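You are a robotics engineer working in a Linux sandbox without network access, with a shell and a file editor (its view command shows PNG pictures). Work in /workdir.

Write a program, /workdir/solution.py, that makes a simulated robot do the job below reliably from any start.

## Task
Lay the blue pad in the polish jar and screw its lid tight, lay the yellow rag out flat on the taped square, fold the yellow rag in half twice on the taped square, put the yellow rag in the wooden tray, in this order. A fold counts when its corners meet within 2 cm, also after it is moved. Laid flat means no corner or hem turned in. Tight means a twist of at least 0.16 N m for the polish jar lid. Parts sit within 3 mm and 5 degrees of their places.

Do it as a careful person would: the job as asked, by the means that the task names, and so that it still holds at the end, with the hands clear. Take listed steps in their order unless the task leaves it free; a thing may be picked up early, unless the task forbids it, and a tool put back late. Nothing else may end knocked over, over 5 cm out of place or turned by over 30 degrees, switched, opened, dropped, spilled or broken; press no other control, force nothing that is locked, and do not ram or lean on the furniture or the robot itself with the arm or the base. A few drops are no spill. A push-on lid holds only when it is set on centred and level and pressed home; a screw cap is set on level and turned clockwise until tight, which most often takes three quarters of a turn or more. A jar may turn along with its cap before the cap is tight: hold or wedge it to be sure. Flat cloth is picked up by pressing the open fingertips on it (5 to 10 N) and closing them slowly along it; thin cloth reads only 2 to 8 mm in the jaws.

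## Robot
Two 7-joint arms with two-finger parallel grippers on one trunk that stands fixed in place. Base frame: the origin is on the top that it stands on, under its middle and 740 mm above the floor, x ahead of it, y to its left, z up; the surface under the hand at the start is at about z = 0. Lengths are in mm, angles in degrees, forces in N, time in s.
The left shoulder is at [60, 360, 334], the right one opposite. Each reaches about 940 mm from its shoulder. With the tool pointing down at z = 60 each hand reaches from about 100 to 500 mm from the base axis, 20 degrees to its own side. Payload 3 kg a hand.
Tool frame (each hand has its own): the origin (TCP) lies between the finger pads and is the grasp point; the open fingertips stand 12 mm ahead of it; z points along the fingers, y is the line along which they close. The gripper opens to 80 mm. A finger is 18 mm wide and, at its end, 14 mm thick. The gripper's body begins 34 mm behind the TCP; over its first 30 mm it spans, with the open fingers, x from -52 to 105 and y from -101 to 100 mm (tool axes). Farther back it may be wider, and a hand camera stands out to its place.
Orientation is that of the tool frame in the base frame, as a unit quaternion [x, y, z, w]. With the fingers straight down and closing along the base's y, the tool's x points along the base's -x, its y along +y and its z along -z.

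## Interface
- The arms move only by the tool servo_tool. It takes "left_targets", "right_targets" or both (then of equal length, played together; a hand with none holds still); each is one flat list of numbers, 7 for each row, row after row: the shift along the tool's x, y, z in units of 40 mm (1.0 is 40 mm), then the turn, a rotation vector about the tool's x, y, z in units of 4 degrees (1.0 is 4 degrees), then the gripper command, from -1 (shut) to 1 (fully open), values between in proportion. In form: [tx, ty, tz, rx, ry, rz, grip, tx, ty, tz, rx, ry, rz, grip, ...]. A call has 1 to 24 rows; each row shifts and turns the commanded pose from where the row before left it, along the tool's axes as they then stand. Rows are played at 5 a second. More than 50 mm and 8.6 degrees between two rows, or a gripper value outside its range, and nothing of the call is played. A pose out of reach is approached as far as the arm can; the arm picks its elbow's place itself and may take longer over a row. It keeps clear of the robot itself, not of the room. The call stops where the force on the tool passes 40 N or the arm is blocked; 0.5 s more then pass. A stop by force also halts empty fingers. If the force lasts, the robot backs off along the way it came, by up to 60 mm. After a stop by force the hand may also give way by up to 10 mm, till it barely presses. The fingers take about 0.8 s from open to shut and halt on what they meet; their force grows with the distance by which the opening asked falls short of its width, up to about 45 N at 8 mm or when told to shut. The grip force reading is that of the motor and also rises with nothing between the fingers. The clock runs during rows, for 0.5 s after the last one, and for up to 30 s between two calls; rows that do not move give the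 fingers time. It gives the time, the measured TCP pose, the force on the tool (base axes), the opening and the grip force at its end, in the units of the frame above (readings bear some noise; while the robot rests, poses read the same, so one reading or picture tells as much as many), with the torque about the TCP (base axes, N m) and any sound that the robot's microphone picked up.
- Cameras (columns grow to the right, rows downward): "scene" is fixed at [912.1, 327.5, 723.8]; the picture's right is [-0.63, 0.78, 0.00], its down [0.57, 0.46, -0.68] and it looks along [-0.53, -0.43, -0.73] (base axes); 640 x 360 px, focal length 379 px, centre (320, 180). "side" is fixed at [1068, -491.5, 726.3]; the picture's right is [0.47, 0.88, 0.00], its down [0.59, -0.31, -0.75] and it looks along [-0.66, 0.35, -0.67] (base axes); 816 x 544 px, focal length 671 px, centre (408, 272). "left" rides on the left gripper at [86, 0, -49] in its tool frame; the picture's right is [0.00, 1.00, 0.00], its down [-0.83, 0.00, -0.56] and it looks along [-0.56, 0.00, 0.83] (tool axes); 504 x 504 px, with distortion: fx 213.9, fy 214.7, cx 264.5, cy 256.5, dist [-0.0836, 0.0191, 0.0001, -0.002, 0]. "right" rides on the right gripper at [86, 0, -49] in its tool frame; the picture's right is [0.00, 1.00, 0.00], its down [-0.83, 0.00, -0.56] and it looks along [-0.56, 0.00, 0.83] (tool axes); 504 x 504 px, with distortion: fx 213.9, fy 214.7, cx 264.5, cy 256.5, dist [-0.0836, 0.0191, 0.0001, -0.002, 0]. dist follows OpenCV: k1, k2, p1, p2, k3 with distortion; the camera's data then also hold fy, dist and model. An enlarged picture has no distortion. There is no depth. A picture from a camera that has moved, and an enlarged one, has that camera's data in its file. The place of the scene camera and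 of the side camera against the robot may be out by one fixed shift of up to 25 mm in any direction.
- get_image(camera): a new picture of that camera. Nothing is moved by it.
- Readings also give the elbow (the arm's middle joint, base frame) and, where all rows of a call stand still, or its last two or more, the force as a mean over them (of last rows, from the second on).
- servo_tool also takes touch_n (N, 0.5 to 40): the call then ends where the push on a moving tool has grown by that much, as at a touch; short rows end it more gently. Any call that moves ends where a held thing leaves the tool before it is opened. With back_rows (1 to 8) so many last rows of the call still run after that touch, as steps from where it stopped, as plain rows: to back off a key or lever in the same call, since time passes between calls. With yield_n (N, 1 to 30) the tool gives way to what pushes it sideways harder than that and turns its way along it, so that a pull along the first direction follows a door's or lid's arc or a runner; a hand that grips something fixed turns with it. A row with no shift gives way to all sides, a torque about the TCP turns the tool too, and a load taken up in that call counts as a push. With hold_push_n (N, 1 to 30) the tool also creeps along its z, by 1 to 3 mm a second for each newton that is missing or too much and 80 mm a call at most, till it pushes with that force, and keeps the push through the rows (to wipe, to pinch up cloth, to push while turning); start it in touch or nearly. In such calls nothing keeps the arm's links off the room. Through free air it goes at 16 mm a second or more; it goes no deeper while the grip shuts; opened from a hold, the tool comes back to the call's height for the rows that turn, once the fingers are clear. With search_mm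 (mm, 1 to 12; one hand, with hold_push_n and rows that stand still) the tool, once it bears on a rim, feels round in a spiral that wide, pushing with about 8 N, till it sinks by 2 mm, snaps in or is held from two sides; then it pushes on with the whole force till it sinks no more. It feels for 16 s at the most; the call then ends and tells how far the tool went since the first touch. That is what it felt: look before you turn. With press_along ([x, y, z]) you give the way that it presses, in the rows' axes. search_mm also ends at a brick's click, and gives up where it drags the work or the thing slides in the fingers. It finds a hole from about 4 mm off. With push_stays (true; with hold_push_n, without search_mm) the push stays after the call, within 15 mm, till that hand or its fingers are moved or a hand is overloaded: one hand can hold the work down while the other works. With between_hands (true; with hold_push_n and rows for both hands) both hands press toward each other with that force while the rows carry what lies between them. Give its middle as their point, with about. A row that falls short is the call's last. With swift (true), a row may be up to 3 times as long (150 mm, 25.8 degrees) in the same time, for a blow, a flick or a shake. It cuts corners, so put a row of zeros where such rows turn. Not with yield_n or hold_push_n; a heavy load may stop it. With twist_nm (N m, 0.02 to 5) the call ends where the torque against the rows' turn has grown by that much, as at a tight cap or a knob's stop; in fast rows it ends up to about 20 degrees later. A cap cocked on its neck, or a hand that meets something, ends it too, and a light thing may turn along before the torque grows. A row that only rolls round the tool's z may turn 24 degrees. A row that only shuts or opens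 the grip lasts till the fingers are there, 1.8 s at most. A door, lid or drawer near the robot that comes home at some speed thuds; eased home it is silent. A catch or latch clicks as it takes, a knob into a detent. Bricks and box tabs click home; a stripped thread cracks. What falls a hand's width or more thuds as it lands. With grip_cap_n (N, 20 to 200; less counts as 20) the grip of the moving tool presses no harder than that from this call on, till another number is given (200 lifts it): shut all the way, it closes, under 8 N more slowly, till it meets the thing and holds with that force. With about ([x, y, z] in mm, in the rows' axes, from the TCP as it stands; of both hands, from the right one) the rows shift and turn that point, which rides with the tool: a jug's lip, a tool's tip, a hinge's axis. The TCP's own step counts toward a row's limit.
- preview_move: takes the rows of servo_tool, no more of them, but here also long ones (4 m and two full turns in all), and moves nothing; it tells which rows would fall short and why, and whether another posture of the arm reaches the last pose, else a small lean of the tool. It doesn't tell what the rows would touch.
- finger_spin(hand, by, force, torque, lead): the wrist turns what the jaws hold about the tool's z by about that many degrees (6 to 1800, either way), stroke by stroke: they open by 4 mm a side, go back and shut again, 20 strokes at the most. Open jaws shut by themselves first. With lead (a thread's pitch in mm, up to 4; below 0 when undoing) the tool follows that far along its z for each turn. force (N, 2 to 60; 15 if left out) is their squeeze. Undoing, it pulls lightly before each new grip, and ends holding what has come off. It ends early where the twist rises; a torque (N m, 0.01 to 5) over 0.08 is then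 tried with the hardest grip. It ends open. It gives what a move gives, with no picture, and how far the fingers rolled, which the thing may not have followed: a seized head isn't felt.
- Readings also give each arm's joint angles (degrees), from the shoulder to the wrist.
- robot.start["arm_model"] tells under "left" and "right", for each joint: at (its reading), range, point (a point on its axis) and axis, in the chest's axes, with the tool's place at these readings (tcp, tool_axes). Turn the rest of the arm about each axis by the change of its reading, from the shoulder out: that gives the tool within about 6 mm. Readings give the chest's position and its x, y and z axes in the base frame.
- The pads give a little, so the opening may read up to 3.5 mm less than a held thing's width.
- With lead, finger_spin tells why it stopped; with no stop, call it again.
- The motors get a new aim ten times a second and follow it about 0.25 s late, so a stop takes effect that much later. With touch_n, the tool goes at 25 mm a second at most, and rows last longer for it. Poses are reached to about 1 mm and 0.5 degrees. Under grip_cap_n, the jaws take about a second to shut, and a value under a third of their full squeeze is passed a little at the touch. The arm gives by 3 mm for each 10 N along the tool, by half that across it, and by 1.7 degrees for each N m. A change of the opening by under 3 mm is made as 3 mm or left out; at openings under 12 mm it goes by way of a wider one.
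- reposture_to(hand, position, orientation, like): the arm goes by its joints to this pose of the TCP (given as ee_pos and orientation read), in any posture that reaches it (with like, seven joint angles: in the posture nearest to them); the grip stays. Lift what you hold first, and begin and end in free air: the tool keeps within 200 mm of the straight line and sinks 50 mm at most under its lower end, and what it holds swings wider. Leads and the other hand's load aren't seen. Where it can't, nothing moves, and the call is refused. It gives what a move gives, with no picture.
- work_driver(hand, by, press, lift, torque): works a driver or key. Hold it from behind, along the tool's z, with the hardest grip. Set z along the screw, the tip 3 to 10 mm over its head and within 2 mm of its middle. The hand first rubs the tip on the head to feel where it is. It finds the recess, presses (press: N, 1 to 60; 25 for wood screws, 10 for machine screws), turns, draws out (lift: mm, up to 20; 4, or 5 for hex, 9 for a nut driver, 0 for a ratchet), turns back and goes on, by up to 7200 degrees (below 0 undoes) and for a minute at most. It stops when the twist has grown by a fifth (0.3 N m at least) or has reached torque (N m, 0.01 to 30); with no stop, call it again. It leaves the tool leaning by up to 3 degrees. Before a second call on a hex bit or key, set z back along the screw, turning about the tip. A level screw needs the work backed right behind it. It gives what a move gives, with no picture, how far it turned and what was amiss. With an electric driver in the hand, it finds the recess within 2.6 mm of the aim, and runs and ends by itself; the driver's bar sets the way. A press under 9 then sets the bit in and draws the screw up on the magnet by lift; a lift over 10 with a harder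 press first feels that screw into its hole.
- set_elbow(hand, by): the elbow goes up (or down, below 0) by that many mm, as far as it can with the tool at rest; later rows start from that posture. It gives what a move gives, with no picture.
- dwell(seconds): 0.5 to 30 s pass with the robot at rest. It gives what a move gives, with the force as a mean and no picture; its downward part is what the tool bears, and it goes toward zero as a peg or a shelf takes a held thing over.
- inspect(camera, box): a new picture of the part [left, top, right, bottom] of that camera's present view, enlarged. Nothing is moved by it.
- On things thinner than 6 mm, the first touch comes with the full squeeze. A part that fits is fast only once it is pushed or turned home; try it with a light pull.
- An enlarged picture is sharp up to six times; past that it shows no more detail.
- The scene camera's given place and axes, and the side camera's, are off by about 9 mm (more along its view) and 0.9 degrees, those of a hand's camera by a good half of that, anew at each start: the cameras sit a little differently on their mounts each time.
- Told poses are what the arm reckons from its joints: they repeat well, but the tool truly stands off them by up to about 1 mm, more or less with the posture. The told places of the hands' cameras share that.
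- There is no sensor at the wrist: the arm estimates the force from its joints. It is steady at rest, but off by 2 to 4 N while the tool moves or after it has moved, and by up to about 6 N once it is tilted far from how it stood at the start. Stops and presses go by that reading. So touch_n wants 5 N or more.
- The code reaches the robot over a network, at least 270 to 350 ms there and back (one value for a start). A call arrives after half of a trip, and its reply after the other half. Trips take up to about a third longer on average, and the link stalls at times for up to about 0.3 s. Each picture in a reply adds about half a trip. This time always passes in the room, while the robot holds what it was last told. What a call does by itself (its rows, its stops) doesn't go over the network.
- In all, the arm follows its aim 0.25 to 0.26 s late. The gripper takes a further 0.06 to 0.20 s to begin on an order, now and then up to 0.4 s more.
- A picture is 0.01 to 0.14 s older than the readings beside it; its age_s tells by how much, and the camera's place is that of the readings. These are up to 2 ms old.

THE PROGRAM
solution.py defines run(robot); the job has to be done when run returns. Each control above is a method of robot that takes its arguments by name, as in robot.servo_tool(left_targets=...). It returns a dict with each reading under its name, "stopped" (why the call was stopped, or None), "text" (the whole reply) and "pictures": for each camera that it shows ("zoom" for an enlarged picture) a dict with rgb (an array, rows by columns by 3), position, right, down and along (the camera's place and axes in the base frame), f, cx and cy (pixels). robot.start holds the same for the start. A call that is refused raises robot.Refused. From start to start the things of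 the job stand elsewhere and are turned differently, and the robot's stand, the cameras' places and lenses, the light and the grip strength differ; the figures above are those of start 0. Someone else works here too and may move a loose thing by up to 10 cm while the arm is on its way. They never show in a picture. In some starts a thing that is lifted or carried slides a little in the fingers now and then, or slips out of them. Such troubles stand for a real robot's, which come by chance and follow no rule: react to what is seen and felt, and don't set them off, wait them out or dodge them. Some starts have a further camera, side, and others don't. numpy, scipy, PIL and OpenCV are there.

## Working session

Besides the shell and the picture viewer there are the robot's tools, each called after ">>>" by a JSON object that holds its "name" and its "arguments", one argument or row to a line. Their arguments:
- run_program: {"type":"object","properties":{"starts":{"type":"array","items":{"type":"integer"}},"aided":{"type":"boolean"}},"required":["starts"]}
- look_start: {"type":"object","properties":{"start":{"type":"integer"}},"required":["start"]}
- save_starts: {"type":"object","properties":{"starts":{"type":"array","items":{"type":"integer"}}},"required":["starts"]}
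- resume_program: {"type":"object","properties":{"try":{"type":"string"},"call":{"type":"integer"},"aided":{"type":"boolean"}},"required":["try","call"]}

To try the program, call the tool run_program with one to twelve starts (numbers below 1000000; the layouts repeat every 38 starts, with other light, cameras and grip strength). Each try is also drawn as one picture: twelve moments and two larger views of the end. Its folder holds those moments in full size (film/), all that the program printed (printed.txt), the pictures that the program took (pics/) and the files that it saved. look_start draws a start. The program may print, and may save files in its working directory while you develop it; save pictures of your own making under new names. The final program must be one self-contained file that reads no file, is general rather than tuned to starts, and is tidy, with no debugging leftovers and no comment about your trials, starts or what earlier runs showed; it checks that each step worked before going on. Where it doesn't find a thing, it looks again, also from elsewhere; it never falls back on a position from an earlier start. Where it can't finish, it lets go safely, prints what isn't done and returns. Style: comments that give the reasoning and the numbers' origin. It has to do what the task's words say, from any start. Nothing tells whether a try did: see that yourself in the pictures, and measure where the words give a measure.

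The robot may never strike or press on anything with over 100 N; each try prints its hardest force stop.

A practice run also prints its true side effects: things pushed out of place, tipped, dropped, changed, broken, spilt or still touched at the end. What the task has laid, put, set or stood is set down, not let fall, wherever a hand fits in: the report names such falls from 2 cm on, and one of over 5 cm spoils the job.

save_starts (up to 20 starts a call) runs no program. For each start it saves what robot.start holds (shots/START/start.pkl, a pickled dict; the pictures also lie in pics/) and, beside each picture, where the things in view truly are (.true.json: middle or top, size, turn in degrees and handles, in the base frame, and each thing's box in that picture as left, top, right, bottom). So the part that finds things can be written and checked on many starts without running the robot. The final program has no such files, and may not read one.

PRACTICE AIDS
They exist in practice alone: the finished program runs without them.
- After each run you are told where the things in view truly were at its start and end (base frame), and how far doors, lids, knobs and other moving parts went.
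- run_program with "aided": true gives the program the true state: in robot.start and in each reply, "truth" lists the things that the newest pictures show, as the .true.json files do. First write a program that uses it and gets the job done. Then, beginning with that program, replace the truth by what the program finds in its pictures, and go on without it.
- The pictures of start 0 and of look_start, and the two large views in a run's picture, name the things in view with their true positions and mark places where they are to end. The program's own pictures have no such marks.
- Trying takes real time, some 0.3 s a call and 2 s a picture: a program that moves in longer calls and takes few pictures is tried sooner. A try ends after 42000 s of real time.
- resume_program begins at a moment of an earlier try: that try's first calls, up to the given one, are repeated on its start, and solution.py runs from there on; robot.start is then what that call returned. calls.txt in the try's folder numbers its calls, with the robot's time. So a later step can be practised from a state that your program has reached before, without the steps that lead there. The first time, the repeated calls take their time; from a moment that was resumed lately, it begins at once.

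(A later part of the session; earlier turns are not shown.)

>>> {"name": "run_program", "arguments": {
  "starts": [0,1,2,4,6,7,8,9,13,16,26,32],
  "aided": true
}}

```text
start 0: the program ran to its end; ended at 206 s after 107 calls; force stops 0; side effects: none; picture: runs/036_start0/film.png
truly, at the start (base frame, mm): polish jar middle [467.0, 188.0, 38.0], turned 161.0 degrees; blue polish pad middle [542.0, 163.0, 20.0], turned 161.0 degrees; polish jar lid middle [649.0, 168.0, 16.0], turned 90.0 degrees; yellow rag middle [472.0, -135.0, 19.0], its own corners [[579.0, -167.0, 1.0], [546.0, -86.0, 1.0], [496.0, -42.0, 24.0], [334.0, -226.0, 2.0]], 29% lying open; taped square top [480.0, -140.0, 0.0], turned 90.0 degrees; wooden tray top [545.0, -499.0, 6.0], turned 83.0 degrees; polish board middle [542.0, 163.0, 6.0], turned 161.0 degrees; wooden tray middle [545.0, -499.0, 20.0], turned 83.0 degrees
truly, at the end (base frame, mm): polish jar middle [477.0, 185.0, 38.0], turned 172.0 degrees; blue polish pad middle [476.0, 188.0, 53.0], turned -174.0 degrees; polish jar lid middle [477.0, 185.0, 60.0], turned 33.0 degrees; yellow rag middle [472.0, -135.0, 19.0], its own corners [[579.0, -167.0, 1.0], [546.0, -86.0, 1.0], [496.0, -42.0, 24.0], [334.0, -226.0, 2.0]], 29% lying open; taped square top [480.0, -140.0, 0.0], turned 90.0 degrees; wooden tray top [545.0, -499.0, 6.0], turned 83.0 degrees; polish board middle [543.0, 163.0, 6.0], turned 161.0 degrees; wooden tray middle [545.0, -499.0, 20.0], turned 83.0 degrees

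start 1: the program ran to its end; ended at 180 s after 103 calls; force stops 0; side effects: none; picture: runs/036_start1/film.png
truly, at the start (base frame, mm): polish jar middle [427.0, 193.0, 38.0], turned 164.0 degrees; blue polish pad middle [635.0, 179.0, 15.0], turned 50.0 degrees; polish jar lid middle [605.0, 108.0, 15.0], turned 114.0 degrees; yellow rag middle [472.0, -135.0, 19.0], its own corners [[579.0, -167.0, 1.0], [546.0, -86.0, 1.0], [496.0, -42.0, 24.0], [334.0, -226.0, 2.0]], 29% lying open; taped square top [480.0, -140.0, 0.0], turned 90.0 degrees; wooden tray top [479.0, -508.0, 6.0], turned 102.0 degrees; polish board middle [504.0, 171.0, 6.0], turned 164.0 degrees; wooden tray middle [479.0, -508.0, 20.0], turned 102.0 degrees
truly, at the end (base frame, mm): polish jar middle [434.0, 189.0, 38.0], turned -173.0 degrees; blue polish pad middle [435.0, 190.0, 53.0], turned 64.0 degrees; polish jar lid middle [434.0, 189.0, 60.0], turned 165.0 degrees; yellow rag middle [472.0, -135.0, 19.0], its own corners [[579.0, -167.0, 1.0], [546.0, -86.0, 1.0], [496.0, -42.0, 24.0], [334.0, -226.0, 2.0]], 29% lying open; taped square top [480.0, -140.0, 0.0], turned 90.0 degrees; wooden tray top [479.0, -508.0, 6.0], turned 102.0 degrees; polish board middle [504.0, 171.0, 6.0], turned 164.0 degrees; wooden tray middle [479.0, -508.0, 20.0], turned 102.0 degrees

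start 2: the program ran to its end; ended at 207 s after 108 calls; force stops 0; side effects: none; picture: runs/036_start2/film.png
truly, at the start (base frame, mm): polish jar middle [461.0, 175.0, 38.0], turned 174.0 degrees; blue polish pad middle [541.0, 166.0, 20.0], turned 174.0 degrees; polish jar lid middle [622.0, 178.0, 19.0], turned -51.0 degrees; yellow rag middle [472.0, -135.0, 19.0], its own corners [[579.0, -167.0, 1.0], [546.0, -86.0, 1.0], [496.0, -42.0, 24.0], [334.0, -226.0, 2.0]], 29% lying open; taped square top [480.0, -140.0, 0.0], turned 90.0 degrees; wooden tray top [473.0, -491.0, 6.0], turned 90.0 degrees; polish board middle [541.0, 166.0, 6.0], turned 174.0 degrees; wooden tray middle [473.0, -491.0, 20.0], turned 90.0 degrees
truly, at the end (base frame, mm): polish jar middle [473.0, 170.0, 38.0], turned -121.0 degrees; blue polish pad middle [475.0, 169.0, 53.0], turned -120.0 degrees; polish jar lid middle [473.0, 170.0, 60.0], turned -41.0 degrees; yellow rag middle [472.0, -135.0, 19.0], its own corners [[579.0, -167.0, 1.0], [546.0, -86.0, 1.0], [496.0, -42.0, 24.0], [334.0, -226.0, 2.0]], 29% lying open; taped square top [480.0, -140.0, 0.0], turned 90.0 degrees; wooden tray top [473.0, -491.0, 6.0], turned 90.0 degrees; polish board middle [542.0, 167.0, 6.0], turned 173.0 degrees; wooden tray middle [473.0, -491.0, 20.0], turned 90.0 degrees

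start 4: the program ran to its end; ended at 191 s after 110 calls; force stops 0; side effects: none; picture: runs/036_start4/film.png
truly, at the start (base frame, mm): polish jar middle [424.0, 187.0, 38.0], turned 173.0 degrees; blue polish pad middle [504.0, 177.0, 20.0], turned 173.0 degrees; polish jar lid middle [605.0, 199.0, 17.0], turned -16.0 degrees; yellow rag middle [472.0, -135.0, 19.0], its own corners [[579.0, -167.0, 1.0], [546.0, -86.0, 1.0], [496.0, -42.0, 24.0], [334.0, -226.0, 2.0]], 29% lying open; taped square top [480.0, -140.0, 0.0], turned 90.0 degrees; wooden tray top [534.0, -507.0, 6.0], turned 85.0 degrees; polish board middle [504.0, 177.0, 6.0], turned 173.0 degrees; wooden tray middle [534.0, -507.0, 20.0], turned 85.0 degrees
truly, at the end (base frame, mm): polish jar middle [441.0, 179.0, 38.0], turned 39.0 degrees; blue polish pad middle [442.0, 179.0, 53.0], turned 46.0 degrees; polish jar lid middle [441.0, 179.0, 60.0], turned 136.0 degrees; yellow rag middle [472.0, -135.0, 19.0], its own corners [[579.0, -167.0, 1.0], [546.0, -86.0, 1.0], [496.0, -42.0, 24.0], [334.0, -226.0, 2.0]], 29% lying open; taped square top [480.0, -140.0, 0.0], turned 90.0 degrees; wooden tray top [534.0, -507.0, 6.0], turned 85.0 degrees; polish board middle [505.0, 177.0, 6.0], turned 173.0 degrees; wooden tray middle [534.0, -507.0, 20.0], turned 85.0 degrees

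start 6: the program ran to its end; ended at 203 s after 108 calls; force stops 0; side effects: none; picture: runs/036_start6/film.png
truly, at the start (base frame, mm): polish jar middle [465.0, 148.0, 38.0], turned -163.0 degrees; blue polish pad middle [541.0, 171.0, 20.0], turned -163.0 degrees; polish jar lid middle [646.0, 196.0, 19.0], turned 62.0 degrees; yellow rag middle [472.0, -135.0, 19.0], its own corners [[579.0, -167.0, 1.0], [546.0, -86.0, 1.0], [496.0, -42.0, 24.0], [334.0, -226.0, 2.0]], 29% lying open; taped square top [480.0, -140.0, 0.0], turned 90.0 degrees; wooden tray top [526.0, -499.0, 6.0], turned 98.0 degrees; polish board middle [541.0, 171.0, 6.0], turned -163.0 degrees; wooden tray middle [526.0, -499.0, 20.0], turned 98.0 degrees
truly, at the end (base frame, mm): polish jar middle [476.0, 145.0, 38.0], turned -155.0 degrees; blue polish pad middle [478.0, 145.0, 53.0], turned -162.0 degrees; polish jar lid middle [476.0, 145.0, 60.0], turned 67.0 degrees; yellow rag middle [472.0, -135.0, 19.0], its own corners [[579.0, -167.0, 1.0], [546.0, -86.0, 1.0], [496.0, -42.0, 24.0], [334.0, -226.0, 2.0]], 29% lying open; taped square top [480.0, -140.0, 0.0], turned 90.0 degrees; wooden tray top [526.0, -499.0, 6.0], turned 98.0 degrees; polish board middle [542.0, 171.0, 6.0], turned -163.0 degrees; wooden tray middle [526.0, -499.0, 20.0], turned 98.0 degrees

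start 7: the program ran to its end; ended at 189 s after 106 calls; force stops 0; side effects: none; picture: runs/036_start7/film.png
truly, at the start (base frame, mm): polish jar middle [433.0, 179.0, 38.0], turned 180.0 degrees; blue polish pad middle [513.0, 178.0, 20.0], turned 180.0 degrees; polish jar lid middle [633.0, 178.0, 18.0], turned -163.0 degrees; yellow rag middle [472.0, -135.0, 19.0], its own corners [[579.0, -167.0, 1.0], [546.0, -86.0, 1.0], [496.0, -42.0, 24.0], [334.0, -226.0, 2.0]], 29% lying open; taped square top [480.0, -140.0, 0.0], turned 90.0 degrees; wooden tray top [570.0, -493.0, 6.0], turned 87.0 degrees; polish board middle [513.0, 178.0, 6.0], turned 180.0 degrees; wooden tray middle [570.0, -493.0, 20.0], turned 87.0 degrees
truly, at the end (base frame, mm): polish jar middle [446.0, 173.0, 38.0], turned -97.0 degrees; blue polish pad middle [445.0, 172.0, 53.0], turned -108.0 degrees; polish jar lid middle [446.0, 173.0, 60.0], turned -110.0 degrees; yellow rag middle [472.0, -135.0, 19.0], its own corners [[579.0, -167.0, 1.0], [546.0, -86.0, 1.0], [496.0, -42.0, 24.0], [334.0, -226.0, 2.0]], 29% lying open; taped square top [480.0, -140.0, 0.0], turned 90.0 degrees; wooden tray top [570.0, -493.0, 6.0], turned 87.0 degrees; polish board middle [513.0, 178.0, 6.0], turned 180.0 degrees; wooden tray middle [570.0, -493.0, 20.0], turned 87.0 degrees

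start 8: the program ran to its end; ended at 197 s after 115 calls; force stops 0; side effects: none; picture: runs/036_start8/film.png
truly, at the start (base frame, mm): polish jar middle [427.0, 191.0, 38.0], turned 173.0 degrees; blue polish pad middle [506.0, 181.0, 20.0], turned 173.0 degrees; polish jar lid middle [618.0, 124.0, 14.0], turned 142.0 degrees; yellow rag middle [472.0, -135.0, 19.0], its own corners [[579.0, -167.0, 1.0], [546.0, -86.0, 1.0], [496.0, -42.0, 24.0], [334.0, -226.0, 2.0]], 29% lying open; taped square top [480.0, -140.0, 0.0], turned 90.0 degrees; wooden tray top [561.0, -490.0, 6.0], turned 86.0 degrees; polish board middle [506.0, 181.0, 6.0], turned 173.0 degrees; wooden tray middle [561.0, -490.0, 20.0], turned 86.0 degrees
truly, at the end (base frame, mm): polish jar middle [448.0, 186.0, 38.0], turned -121.0 degrees; blue polish pad middle [449.0, 187.0, 53.0], turned -111.0 degrees; polish jar lid middle [448.0, 186.0, 60.0], turned 43.0 degrees; yellow rag middle [472.0, -135.0, 19.0], its own corners [[579.0, -167.0, 1.0], [546.0, -86.0, 1.0], [496.0, -42.0, 24.0], [334.0, -226.0, 2.0]], 29% lying open; taped square top [480.0, -140.0, 0.0], turned 90.0 degrees; wooden tray top [561.0, -490.0, 6.0], turned 86.0 degrees; polish board middle [507.0, 181.0, 6.0], turned 173.0 degrees; wooden tray middle [561.0, -490.0, 20.0], turned 86.0 degrees

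start 9: the program ran to its end; ended at 198 s after 106 calls; force stops 0; side effects: none; picture: runs/036_start9/film.png
truly, at the start (base frame, mm): polish jar middle [483.0, 136.0, 38.0], turned 166.0 degrees; blue polish pad middle [561.0, 116.0, 20.0], turned 166.0 degrees; polish jar lid middle [617.0, 62.0, 19.0], turned -118.0 degrees; yellow rag middle [472.0, -185.0, 19.0], its own corners [[579.0, -217.0, 1.0], [546.0, -136.0, 1.0], [496.0, -92.0, 24.0], [334.0, -276.0, 2.0]], 29% lying open; taped square top [480.0, -190.0, 0.0], turned 90.0 degrees; wooden tray top [489.0, -533.0, 6.0], turned 89.0 degrees; polish board middle [561.0, 116.0, 6.0], turned 166.0 degrees; wooden tray middle [489.0, -533.0, 20.0], turned 89.0 degrees
truly, at the end (base frame, mm): polish jar middle [502.0, 126.0, 38.0], turned -132.0 degrees; blue polish pad middle [504.0, 126.0, 53.0], turned -122.0 degrees; polish jar lid middle [502.0, 126.0, 60.0], turned -128.0 degrees; yellow rag middle [472.0, -185.0, 19.0], its own corners [[579.0, -217.0, 1.0], [546.0, -136.0, 1.0], [496.0, -92.0, 24.0], [334.0, -276.0, 2.0]], 29% lying open; taped square top [480.0, -190.0, 0.0], turned 90.0 degrees; wooden tray top [489.0, -533.0, 6.0], turned 89.0 degrees; polish board middle [561.0, 116.0, 6.0], turned 165.0 degrees; wooden tray middle [489.0, -533.0, 20.0], turned 89.0 degrees

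start 13: the program ran to its end; ended at 237 s after 127 calls; force stops 0; side effects: none; picture: runs/036_start13/film.png
truly, at the start (base frame, mm): polish jar middle [629.0, 94.0, 33.0], turned 82.0 degrees; blue polish pad middle [534.0, 183.0, 20.0], turned 163.0 degrees; polish jar lid middle [662.0, 181.0, 14.0], turned -101.0 degrees; yellow rag middle [472.0, -135.0, 19.0], its own corners [[579.0, -167.0, 1.0], [546.0, -86.0, 1.0], [496.0, -42.0, 24.0], [334.0, -226.0, 2.0]], 29% lying open; taped square top [480.0, -140.0, 0.0], turned 90.0 degrees; wooden tray top [498.0, -505.0, 6.0], turned 80.0 degrees; polish board middle [534.0, 183.0, 6.0], turned 163.0 degrees; wooden tray middle [498.0, -505.0, 20.0], turned 80.0 degrees
truly, at the end (base frame, mm): polish jar middle [469.0, 208.0, 38.0], turned 147.0 degrees; blue polish pad middle [564.0, 178.0, 20.0], turned 165.0 degrees; polish jar lid middle [469.0, 208.0, 60.0], turned -73.0 degrees; yellow rag middle [472.0, -135.0, 19.0], its own corners [[579.0, -167.0, 1.0], [546.0, -86.0, 1.0], [496.0, -42.0, 24.0], [334.0, -226.0, 2.0]], 29% lying open; taped square top [480.0, -140.0, 0.0], turned 90.0 degrees; wooden tray top [498.0, -505.0, 6.0], turned 80.0 degrees; polish board middle [535.0, 183.0, 6.0], turned 162.0 degrees; wooden tray middle [498.0, -505.0, 20.0], turned 80.0 degrees

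start 16: the program ran to its end; ended at 208 s after 107 calls; force stops 0; side effects: none; picture: runs/036_start16/film.png
truly, at the start (base frame, mm): polish jar middle [477.0, 158.0, 38.0], turned 176.0 degrees; blue polish pad middle [635.0, 120.0, 20.0], turned 175.0 degrees; polish jar lid middle [662.0, 192.0, 15.0], turned -144.0 degrees; yellow rag middle [472.0, -135.0, 19.0], its own corners [[579.0, -167.0, 1.0], [546.0, -86.0, 1.0], [496.0, -42.0, 24.0], [334.0, -226.0, 2.0]], 29% lying open; taped square top [480.0, -140.0, 0.0], turned 90.0 degrees; wooden tray top [498.0, -504.0, 6.0], turned 96.0 degrees; polish board middle [557.0, 153.0, 6.0], turned 176.0 degrees; wooden tray middle [498.0, -504.0, 20.0], turned 96.0 degrees
truly, at the end (base frame, mm): polish jar middle [487.0, 151.0, 38.0], turned -115.0 degrees; blue polish pad middle [487.0, 149.0, 53.0], turned -116.0 degrees; polish jar lid middle [487.0, 151.0, 60.0], turned -146.0 degrees; yellow rag middle [472.0, -135.0, 19.0], its own corners [[579.0, -167.0, 1.0], [546.0, -86.0, 1.0], [496.0, -42.0, 24.0], [334.0, -226.0, 2.0]], 29% lying open; taped square top [480.0, -140.0, 0.0], turned 90.0 degrees; wooden tray top [498.0, -504.0, 6.0], turned 96.0 degrees; polish board middle [557.0, 153.0, 6.0], turned 176.0 degrees; wooden tray middle [498.0, -504.0, 20.0], turned 96.0 degrees

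start 26: the program ran to its end; ended at 243 s after 109 calls; force stops 4, the hardest at 40 N; side effects: none; picture: runs/036_start26/film.png
truly, at the start (base frame, mm): polish jar middle [460.0, 150.0, 38.0], turned -180.0 degrees; blue polish pad middle [606.0, 103.0, 17.0], turned -132.0 degrees; polish jar lid middle [646.0, 195.0, 15.0], turned 137.0 degrees; yellow rag middle [472.0, -135.0, 19.0], its own corners [[579.0, -167.0, 1.0], [546.0, -86.0, 1.0], [496.0, -42.0, 24.0], [334.0, -226.0, 2.0]], 29% lying open; taped square top [480.0, -140.0, 0.0], turned 90.0 degrees; wooden tray top [504.0, -506.0, 6.0], turned 93.0 degrees; polish board middle [540.0, 150.0, 6.0], turned -180.0 degrees; wooden tray middle [504.0, -506.0, 20.0], turned 93.0 degrees
truly, at the end (base frame, mm): polish jar middle [401.0, 165.0, 33.0], turned 117.0 degrees; blue polish pad middle [394.0, 166.0, 47.0], turned 151.0 degrees; polish jar lid middle [682.0, 256.0, 7.0], turned 148.0 degrees; yellow rag middle [472.0, -135.0, 19.0], its own corners [[579.0, -167.0, 1.0], [546.0, -86.0, 1.0], [496.0, -42.0, 24.0], [334.0, -226.0, 2.0]], 29% lying open; taped square top [480.0, -140.0, 0.0], turned 90.0 degrees; wooden tray top [504.0, -506.0, 6.0], turned 93.0 degrees; polish board middle [535.0, 154.0, 6.0], turned -178.0 degrees; wooden tray middle [504.0, -506.0, 20.0], turned 93.0 degrees

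start 32: the program ran to its end; ended at 204 s after 106 calls; force stops 0; side effects: none; picture: runs/036_start32/film.png
truly, at the start (base frame, mm): polish jar middle [495.0, 133.0, 38.0], turned 177.0 degrees; blue polish pad middle [575.0, 128.0, 20.0], turned 177.0 degrees; polish jar lid middle [652.0, 77.0, 17.0], turned -32.0 degrees; yellow rag middle [472.0, -185.0, 19.0], its own corners [[579.0, -217.0, 1.0], [546.0, -136.0, 1.0], [496.0, -92.0, 24.0], [334.0, -276.0, 2.0]], 29% lying open; taped square top [480.0, -190.0, 0.0], turned 90.0 degrees; wooden tray top [515.0, -547.0, 6.0], turned 83.0 degrees; polish board middle [575.0, 128.0, 6.0], turned 177.0 degrees; wooden tray middle [515.0, -547.0, 20.0], turned 83.0 degrees
truly, at the end (base frame, mm): polish jar middle [509.0, 125.0, 38.0], turned -148.0 degrees; blue polish pad middle [508.0, 126.0, 53.0], turned -147.0 degrees; polish jar lid middle [509.0, 125.0, 60.0], turned 67.0 degrees; yellow rag middle [472.0, -185.0, 19.0], its own corners [[579.0, -217.0, 1.0], [546.0, -136.0, 1.0], [496.0, -92.0, 24.0], [334.0, -276.0, 2.0]], 29% lying open; taped square top [480.0, -190.0, 0.0], turned 90.0 degrees; wooden tray top [515.0, -547.0, 6.0], turned 83.0 degrees; polish board middle [576.0, 129.0, 6.0], turned 177.0 degrees; wooden tray middle [515.0, -547.0, 20.0], turned 83.0 degrees
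```

```bash
cd /workdir; for s in 0 4 13 26; do echo == $s; cut -c1-175 runs/036_start$s/log.txt | sed 's/the commanded.*//; s/(left hand): //'; done
```

```text
== 0
VAR squeeze=27 off=0 push=20
spots {'jar': '[[-10,329,63],[-14,126,63],[44,89,63]]', 'pad': '[[62,304,28],[179,206,28],[-175,206,28]]', 'lid': '[[162,306,26],[248,138,26],[10,336,26]]'}
SAW t30 jar [-13.7,328.7,65.2] tilt 0.1 fit 0.67 err [0.2,-0.1,1.7] true tilt 0
SAW t41 pad [62.2,303.4,30.7] tilt 0.1 fit 0.63 err [1.0,-0.5,2.7] true tilt 0
   last look 0.67 yaw 44
  gripped t49 [62.0,303.7,35.1] F[-1,1,1] M0.12 w27.8 g4 jar[-14,329,38] y161 t0
  lifted t51 [61.5,303.5,104.7] F[0,0,0] M0.06 w28.0 g3 
   jar look 0.69
  over the jar t56 [-13.9,328.9,79.4] F[-1,0,0] M0.02 w27.8 g4 
  laid t58 [-14.3,328.5,137.4] F[0,1,-1] M0.03 w42.0 g0 jar[-12,331,38] y161 t0 pad[1,1,15] y12 t0
SAW t68 lid [170.2,310.1,24.2] tilt 17.0 fit 0.49 err [0.5,-0.5,1.5] true tilt 20
   last look 0.52 yaw 44
  gripped t84 [170.3,310.4,25.4] F[-1,0,1] M0.05 w52.6 g44 jar[-12,331,38] y161 t0 pad[1,1,15] y12 t0
  lifted t87 [170.1,309.9,105.2] F[-1,0,0] M0.09 w52.6 g44 
SAW t103 jar [-11.0,330.4,65.4] tilt 0.2 fit 0.68 err [0.8,-0.5,1.9] true tilt 0
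  set on t109 [-10.3,330.4,78.5] F[-1,0,4] M-0.07 w52.6 g45 jar[-11,331,37] y161 t0 pad[0,1,16] y12 t0 lid[1,0,32] y-63 t3
   search ['the left tool went since the first touch: [-0.3, -0.5, -4.6]']
  searched t126 [-10.6,329.9,73.8] F[-1,-1,8] M0.10 w52.6 g44 jar[-11,331,37] y164 t0 pad[0,2,16] y14 t0 lid[0,0,27] y-67 t0
  stroke t133 [-8.9,329.1,69.5] F[0,1,20] M-0.03 w52.6 g44 jar[-10,330,37] y162 t0 pad[0,2,16] y14 t0 lid[0,0,24] y-9 t0
  regrip t142 [-10.6,330.3,70.4] F[-1,0,0] M0.10 w52.0 g45 
  stroke t148 [-8.8,328.9,67.8] F[-2,-1,20] M0.16 w52.0 g44 jar[-9,330,37] y-13 t0 pad[0,-3,16] y14 t0 lid[0,-1,22] y-137 t0
  twist 0.50 t159 [-8.9,329.1,69.5] F[-2,-1,22] M0.28 w52.4 g44 jar[-9,329,37] y-48 t0 pad[-1,-2,16] y15 t0 lid[0,0,22] y-138 t0
    cut 161 stopped in row 3 the torque grew by the amount asked; 
  twist 0.12 t161 [-8.5,329.5,69.7] F[-1,0,5] M0.12 w52.4 g44 
    cut 164 stopped in row 6 the torque grew by the amount asked; 
  twist 0.16 t164 [-6.1,328.0,69.7] F[0,-1,1] M0.07 w52.4 g44 
    cut 165 stopped in row 3 the torque grew by the amount asked; 
  twist 0.20 t165 [-2.8,326.7,69.8] F[0,-1,3] M0.17 w52.4 g44 
  twist 0.25 t168 [-0.2,324.9,69.4] F[1,-4,22] M0.19 w52.4 g44 
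  twist 0.30 t172 [-1.5,324.6,69.6] F[-2,-4,22] M0.25 w52.4 g44 
  twist 0.40 t174 [-2.1,324.9,69.5] F[-2,-4,22] M0.11 w52.4 g44 jar[-2,325,37] y172 t0 pad[-1,2,16] y14 t0 lid[0,0,23] y-139 t1
  clear t179 [-11.6,330.7,140.3] F[0,0,2] M0.01 w66.2 g0 jar[-4,326,38] y172 t0 pad[-1,3,15] y14 t0 lid[0,0,22] y-139 t0
SAW t190 lid [-2.5,326.6,67.7] tilt 1.7 fit 0.51 err [1.2,0.7,0.7] true tilt 0
  air 0.08 t199 [-11.3,330.8,141.5] F[-1,0,0] M0.10 w66.2 g0 
  air 0.12 t202 [-11.3,330.2,141.6] F[0,-1,0] M0.08 w66.2 g0 
  air 0.16 t205 [-11.4,330.1,141.4] F[-1,-1,0] M0.08 w66.2 g0 
== 4
VAR squeeze=24 off=0 push=28
spots {'jar': '[[-50,329,63],[-14,128,63],[44,89,63]]', 'pad': '[[23,317,28],[179,206,28],[-175,206,28]]', 'lid': '[[120,336,26],[239,179,26],[240,497,26]]'}
SAW t29 jar [-55.6,326.9,64.0] tilt 0.2 fit 0.60 err [0.2,-1.0,0.5] true tilt 0
SAW t40 pad [23.5,317.0,29.3] tilt 0.9 fit 0.51 err [-0.6,-1.0,1.3] true tilt 0
   last look 0.54 yaw -180
  gripped t59 [23.6,317.3,33.1] F[0,-2,0] M0.02 w25.5 g7 jar[-56,328,38] y173 t0
  lifted t61 [23.5,317.4,105.5] F[1,-1,0] M-0.02 w25.5 g7 
   jar look 0.69
  over the jar t66 [-55.4,327.2,77.8] F[0,0,-1] M0.00 w25.5 g7 
  laid t68 [-56.0,326.9,135.9] F[0,-1,1] M0.00 w42.5 g0 jar[-56,328,38] y173 t0 pad[-1,0,15] y7 t0
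SAW t78 lid [126.9,340.7,24.3] tilt 22.3 fit 0.42 err [0.1,-1.4,0.8] true tilt 23
   last look 0.51 yaw 50
  gripped t87 [127.7,340.6,24.5] F[-1,0,0] M0.06 w52.7 g43 jar[-56,328,38] y173 t0 pad[-1,0,15] y7 t0
  lifted t90 [127.5,340.9,105.1] F[-1,-1,-1] M-0.05 w52.7 g43 
SAW t107 jar [-55.7,327.3,64.3] tilt 0.5 fit 0.65 err [0.2,-0.9,0.8] true tilt 0
  set on t112 [-56.0,326.7,73.2] F[1,-2,-2] M-0.04 w52.7 g43 jar[-56,327,38] y173 t1 pad[-1,0,15] y7 t1 lid[0,0,27] y178 t1
  stroke t119 [-54.0,326.0,68.8] F[-1,0,28] M-0.02 w52.4 g43 jar[-54,327,37] y171 t0 pad[-1,0,16] y7 t0 lid[0,0,24] y-124 t0
  regrip t127 [-55.8,327.0,68.3] F[1,-1,0] M-0.16 w52.4 g44 
    cut 132 stopped in row 13 the torque grew by the amount asked; 
  stroke t132 [-52.1,326.3,66.6] F[1,0,0] M-0.11 w52.0 g44 jar[-52,328,38] y160 t0 pad[-1,0,15] y7 t0 lid[0,0,22] y98 t0
  twist 0.50 t142 [-52.6,326.1,68.0] F[0,1,28] M0.11 w52.7 g43 jar[-51,327,37] y126 t0 pad[-1,1,16] y7 t0 lid[0,0,22] y97 t0
    cut 144 stopped in row 2 the torque grew by the amount asked; 
  twist 0.12 t144 [-52.1,326.1,68.5] F[0,0,0] M-0.11 w52.7 g44 
    cut 145 stopped in row 3 the torque grew by the amount asked; 
  twist 0.16 t145 [-51.3,326.0,68.2] F[-3,2,8] M-0.09 w52.7 g43 
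    cut 147 stopped in row 4 the torque grew by the amount asked; 
  twist 0.20 t147 [-47.7,324.6,68.3] F[-1,1,0] M-0.15 w52.7 g43 
    cut 148 stopped in row 3 the torque grew by the amount asked; 
  twist 0.25 t148 [-44.8,323.1,68.3] F[-1,-1,-1] M-0.07 w52.7 g44 
    cut 152 stopped in row 9 the torque grew by the amount asked; 
  twist 0.30 t152 [-40.4,321.2,67.7] F[-1,-1,4] M-0.09 w52.7 g43 
  twist 0.40 t156 [-36.9,319.2,66.9] F[2,-3,28] M0.10 w52.7 g43 jar[-36,318,37] y39 t0 pad[1,1,16] y7 t0 lid[0,0,22] y97 t0
  clear t160 [-56.1,325.8,140.2] F[-1,1,-2] M-0.15 w65.6 g0 jar[-39,320,38] y39 t0 pad[1,0,15] y7 t0 lid[0,0,22] y97 t0
SAW t172 lid [-39.1,319.8,66.6] tilt 2.6 fit 0.47 err [-0.2,-0.5,-0.3] true tilt 0
    cut 185 stopped in row 7 the torque grew by the amount asked; 
  air 0.08 t185 [-55.5,326.0,140.1] F[0,1,-1] M0.01 w65.6 g0 
  air 0.12 t188 [-55.7,326.1,139.8] F[0,-1,0] M-0.07 w65.6 g0 
  air 0.16 t191 [-55.8,326.2,139.6] F[0,0,0] M-0.04 w65.6 g0 
== 13
VAR squeeze=27 off=2 push=20
spots {'jar': '[[143,236,63],[-14,126,63],[44,89,63]]', 'pad': '[[54,323,28],[-175,206,28],[113,209,28]]', 'lid': '[[176,322,26],[197,390,26]]'}
SAW t29 jar [149.1,225.1,58.7] tilt 20.5 fit 0.63 err [-0.1,-0.3,1.9] true tilt 21
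   stand at [-19. 353.] 4.386711734395448
   last look 0.70 yaw -85
  gripped t42 [149.1,230.6,45.1] F[1,-1,2] M0.14 w50.9 g25 jar[149,234,33] y82 t21
  lifted t44 [149.2,229.8,105.2] F[0,0,-4] M-0.01 w50.9 g24 
    cut 49 stopped in row 6 the force on the tool changed by as much as was asked; 
SAW t64 jar [-19.0,352.6,64.8] tilt 0.0 fit 0.71 err [0.2,0.2,1.3] true tilt 0
SAW t74 pad [54.0,323.4,30.0] tilt 0.5 fit 0.61 err [0.3,0.1,2.0] true tilt 0
   last look 0.19 yaw -194
  gripped t89 [54.2,323.0,34.0] F[-1,0,1] M0.15 w26.8 g0 jar[-19,352,38] y83 t0
  lifted t91 [54.2,322.9,104.9] F[0,0,-2] M0.04 w26.8 g0 
   jar look 0.72
  over the jar t95 [-18.0,352.4,78.4] F[0,0,1] M0.06 w26.8 g0 
  laid t97 [-18.4,352.1,136.3] F[0,-1,-2] M0.01 w41.9 g0 jar[-19,352,38] y83 t0
SAW t107 lid [183.8,322.6,22.1] tilt 13.5 fit 0.51 err [0.5,-0.2,1.3] true tilt 16
   last look 0.52 yaw 15
  gripped t116 [185.1,322.3,22.8] F[0,-1,1] M0.10 w52.7 g25 jar[-19,352,38] y83 t0
  lifted t118 [184.7,322.3,104.7] F[-1,-1,0] M0.01 w52.7 g24 
SAW t134 jar [-19.0,352.8,64.7] tilt 0.1 fit 0.69 err [0.3,0.4,1.2] true tilt 0
  set on t139 [-15.6,352.2,78.7] F[0,-1,9] M0.14 w52.7 g25 jar[-19,352,37] y83 t0 lid[3,-1,33] y-145 t1
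    cut 150 stopped in row 3 it sank and bears again, or is held from two sides; 
   search ['the left tool went since the first touch: [-4.5, -0.8, -6.4]', 'stopped in row 3 it sank and bears again, or is held from two sides; 
  searched t150 [-20.2,351.2,72.4] F[0,-1,2] M0.11 w52.7 g24 jar[-20,350,38] y83 t0 lid[-1,0,27] y-146 t0
  stroke t156 [-18.8,351.5,66.4] F[1,0,12] M0.07 w52.7 g24 jar[-18,350,37] y77 t0 lid[0,0,24] y-86 t0
  regrip t165 [-18.9,353.1,69.5] F[-1,1,0] M-0.13 w52.7 g24 
    cut 176 stopped in row 24 the torque grew by the amount asked; 
  stroke t176 [-17.2,352.3,62.9] F[0,-1,1] M0.08 w52.4 g23 jar[-16,349,38] y-86 t0 lid[0,0,22] y140 t0
  twist 0.50 t188 [-16.6,351.4,69.5] F[-2,1,21] M0.06 w52.7 g25 jar[-17,351,37] y-122 t0 lid[0,0,22] y140 t0
    cut 190 stopped in row 2 the torque grew by the amount asked; 
  twist 0.12 t190 [-15.7,351.0,69.4] F[-1,-1,4] M-0.06 w52.7 g24 
    cut 191 stopped in row 2 the torque grew by the amount asked; 
  twist 0.16 t191 [-14.7,350.7,69.6] F[-1,0,3] M0.03 w52.7 g24 
    cut 192 stopped in row 4 the torque grew by the amount asked; 
  twist 0.20 t192 [-13.2,350.2,69.6] F[0,-1,1] M-0.01 w52.7 g24 
    cut 194 stopped in row 3 the torque grew by the amount asked; 
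  twist 0.25 t194 [-10.9,349.2,69.7] F[-2,0,0] M0.02 w52.7 g25 
  twist 0.30 t198 [-7.7,347.3,69.3] F[-1,-1,21] M0.12 w52.7 g25 
  twist 0.40 t202 [-8.4,346.8,69.4] F[-1,-3,19] M0.28 w52.7 g24 jar[-8,348,37] y148 t0 lid[-1,0,23] y139 t1
  clear t206 [-20.6,353.0,139.9] F[0,0,-1] M0.14 w65.7 g0 jar[-11,348,38] y147 t0 lid[0,0,22] y140 t0
SAW t217 lid [-11.5,348.8,67.8] tilt 0.7 fit 0.54 err [-0.2,0.4,0.8] true tilt 0
  air 0.08 t231 [-19.7,352.8,139.9] F[-2,0,0] M0.13 w65.7 g0 
  air 0.12 t234 [-19.6,352.6,139.8] F[-1,0,1] M0.13 w65.7 g0 
  air 0.16 t236 [-20.0,353.2,140.0] F[1,0,0] M0.25 w65.7 g0 
== 26
VAR squeeze=27 off=0 push=28
spots {'jar': '[[-16,292,63],[-16,126,63],[44,89,63]]', 'pad': '[[122,246,28],[179,206,28],[-175,206,28]]', 'lid': '[[160,334,26],[248,149,26],[-67,527,26]]'}
SAW t29 jar [-20.5,290.3,65.0] tilt 0.0 fit 0.67 err [0.0,0.3,1.5] true tilt 0
SAW t40 pad [125.7,238.0,25.3] tilt 36.7 fit 0.53 err [-0.0,-0.4,1.9] true tilt 37
   last look 0.55 yaw -89
  gripped t53 [125.5,235.6,28.7] F[0,3,0] M-0.03 w26.5 g6 jar[-21,290,38] y-180 t0
  lifted t56 [125.5,235.2,105.0] F[-1,2,1] M0.02 w26.5 g6 
   jar look 0.72
  over the jar t61 [-20.4,289.9,79.0] F[-2,1,1] M-0.09 w26.5 g6 
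  laid t63 [-21.1,290.5,137.1] F[0,2,2] M-0.10 w41.7 g0 jar[-21,290,38] y-180 t0 pad[0,2,15] y65 t0
SAW t76 lid [166.0,338.2,22.6] tilt 14.4 fit 0.42 err [0.6,0.4,0.9] true tilt 17
   last look 0.13 yaw 50
  gripped t92 [166.4,338.1,24.7] F[-1,0,4] M-0.07 w0.0 g20 jar[-26,290,38] y-178 t0 pad[0,2,15] y64 t0
  lifted t94 [166.3,337.7,105.1] F[1,1,1] M-0.07 w0.0 g19 
SAW t111 jar [-25.7,290.6,64.9] tilt 0.1 fit 0.73 err [-0.1,0.5,1.4] true tilt 0
  set on t116 [-25.9,290.6,77.0] F[-1,2,0] M-0.04 w0.0 g19 jar[-26,290,38] y-178 t0 pad[0,2,15] y65 t0
   search ['the left tool went since the first touch: [0.8, 0.1, -1.0]']
  searched t134 [-24.8,290.8,69.6] F[1,3,8] M-0.09 w0.0 g20 jar[-26,290,37] y-178 t0 pad[1,1,14] y65 t0
  stroke t144 [-24.5,288.9,67.4] F[0,4,27] M-0.02 w0.0 g20 jar[-24,289,37] y-117 t0 pad[-1,1,13] y61 t0
  regrip t159 [-25.6,290.1,69.6] F[-2,2,10] M0.02 w0.0 g0 
  stroke t166 [-24.7,288.8,67.3] F[-3,1,29] M0.03 w0.0 g0 jar[-23,291,37] y-102 t0 pad[2,0,13] y45 t0
    cut 183 stopped in row 3 the force on the tool passed its limit at 40 N (the readings are from after the 
    cut 184 stopped in row 2 the force on the tool passed its limit at 40 N (the readings are from after the 
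  twist 0.50 t184 [-25.2,290.7,71.5] F[0,1,4] M-0.11 w0.0 g0 jar[-24,290,38] y-159 t0 pad[1,-1,14] y46 t0
    cut 186 stopped in row 3 the torque grew by the amount asked; 
  twist 0.12 t186 [-23.6,289.9,70.9] F[-5,3,11] M-0.05 w0.0 g0 
    cut 188 stopped in row 4 the force on the tool passed its limit at 40 N (the readings are from after the 
  twist 0.16 t188 [-21.4,288.1,70.0] F[-1,1,8] M-0.05 w0.0 g0 
    cut 189 stopped in row 4 the torque grew by the amount asked; 
  twist 0.20 t189 [-19.9,286.6,69.7] F[-1,1,7] M-0.08 w0.0 g0 
    cut 193 stopped in row 8 the torque grew by the amount asked; 
  twist 0.25 t193 [-18.0,285.5,69.8] F[-1,1,10] M-0.02 w0.0 g0 
    cut 196 stopped in row 7 the torque grew by the amount asked; 
  twist 0.30 t196 [-15.7,283.1,69.4] F[0,1,8] M0.08 w0.0 g0 
    cut 199 stopped in row 9 the force on the tool passed its limit at 40 N (the readings are from after the 
  twist 0.40 t199 [-14.3,280.9,69.4] F[-3,2,9] M-0.04 w0.0 g0 jar[-11,278,38] y110 t0 pad[-2,-1,13] y33 t0
  clear t211 [-26.0,290.8,137.9] F[-1,2,2] M-0.06 w65.9 g0 jar[-80,305,33] y117 t19 pad[-7,1,14] y34 t19
SAW t222 lid [-48.1,293.3,72.6] tilt 50.4 fit 0.22 err [-253.1,-106.9,61.1] true tilt 0
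    cut 237 stopped in row 9 the torque grew by the amount asked; 
  air 0.08 t237 [-25.8,291.3,139.0] F[-1,0,1] M-0.04 w65.9 g0 
  air 0.12 t239 [-25.7,291.2,138.8] F[-2,2,1] M-0.02 w65.9 g0 
  air 0.16 t243 [-25.6,291.5,139.2] F[-1,4,1] M-0.05 w65.9 g0 
```

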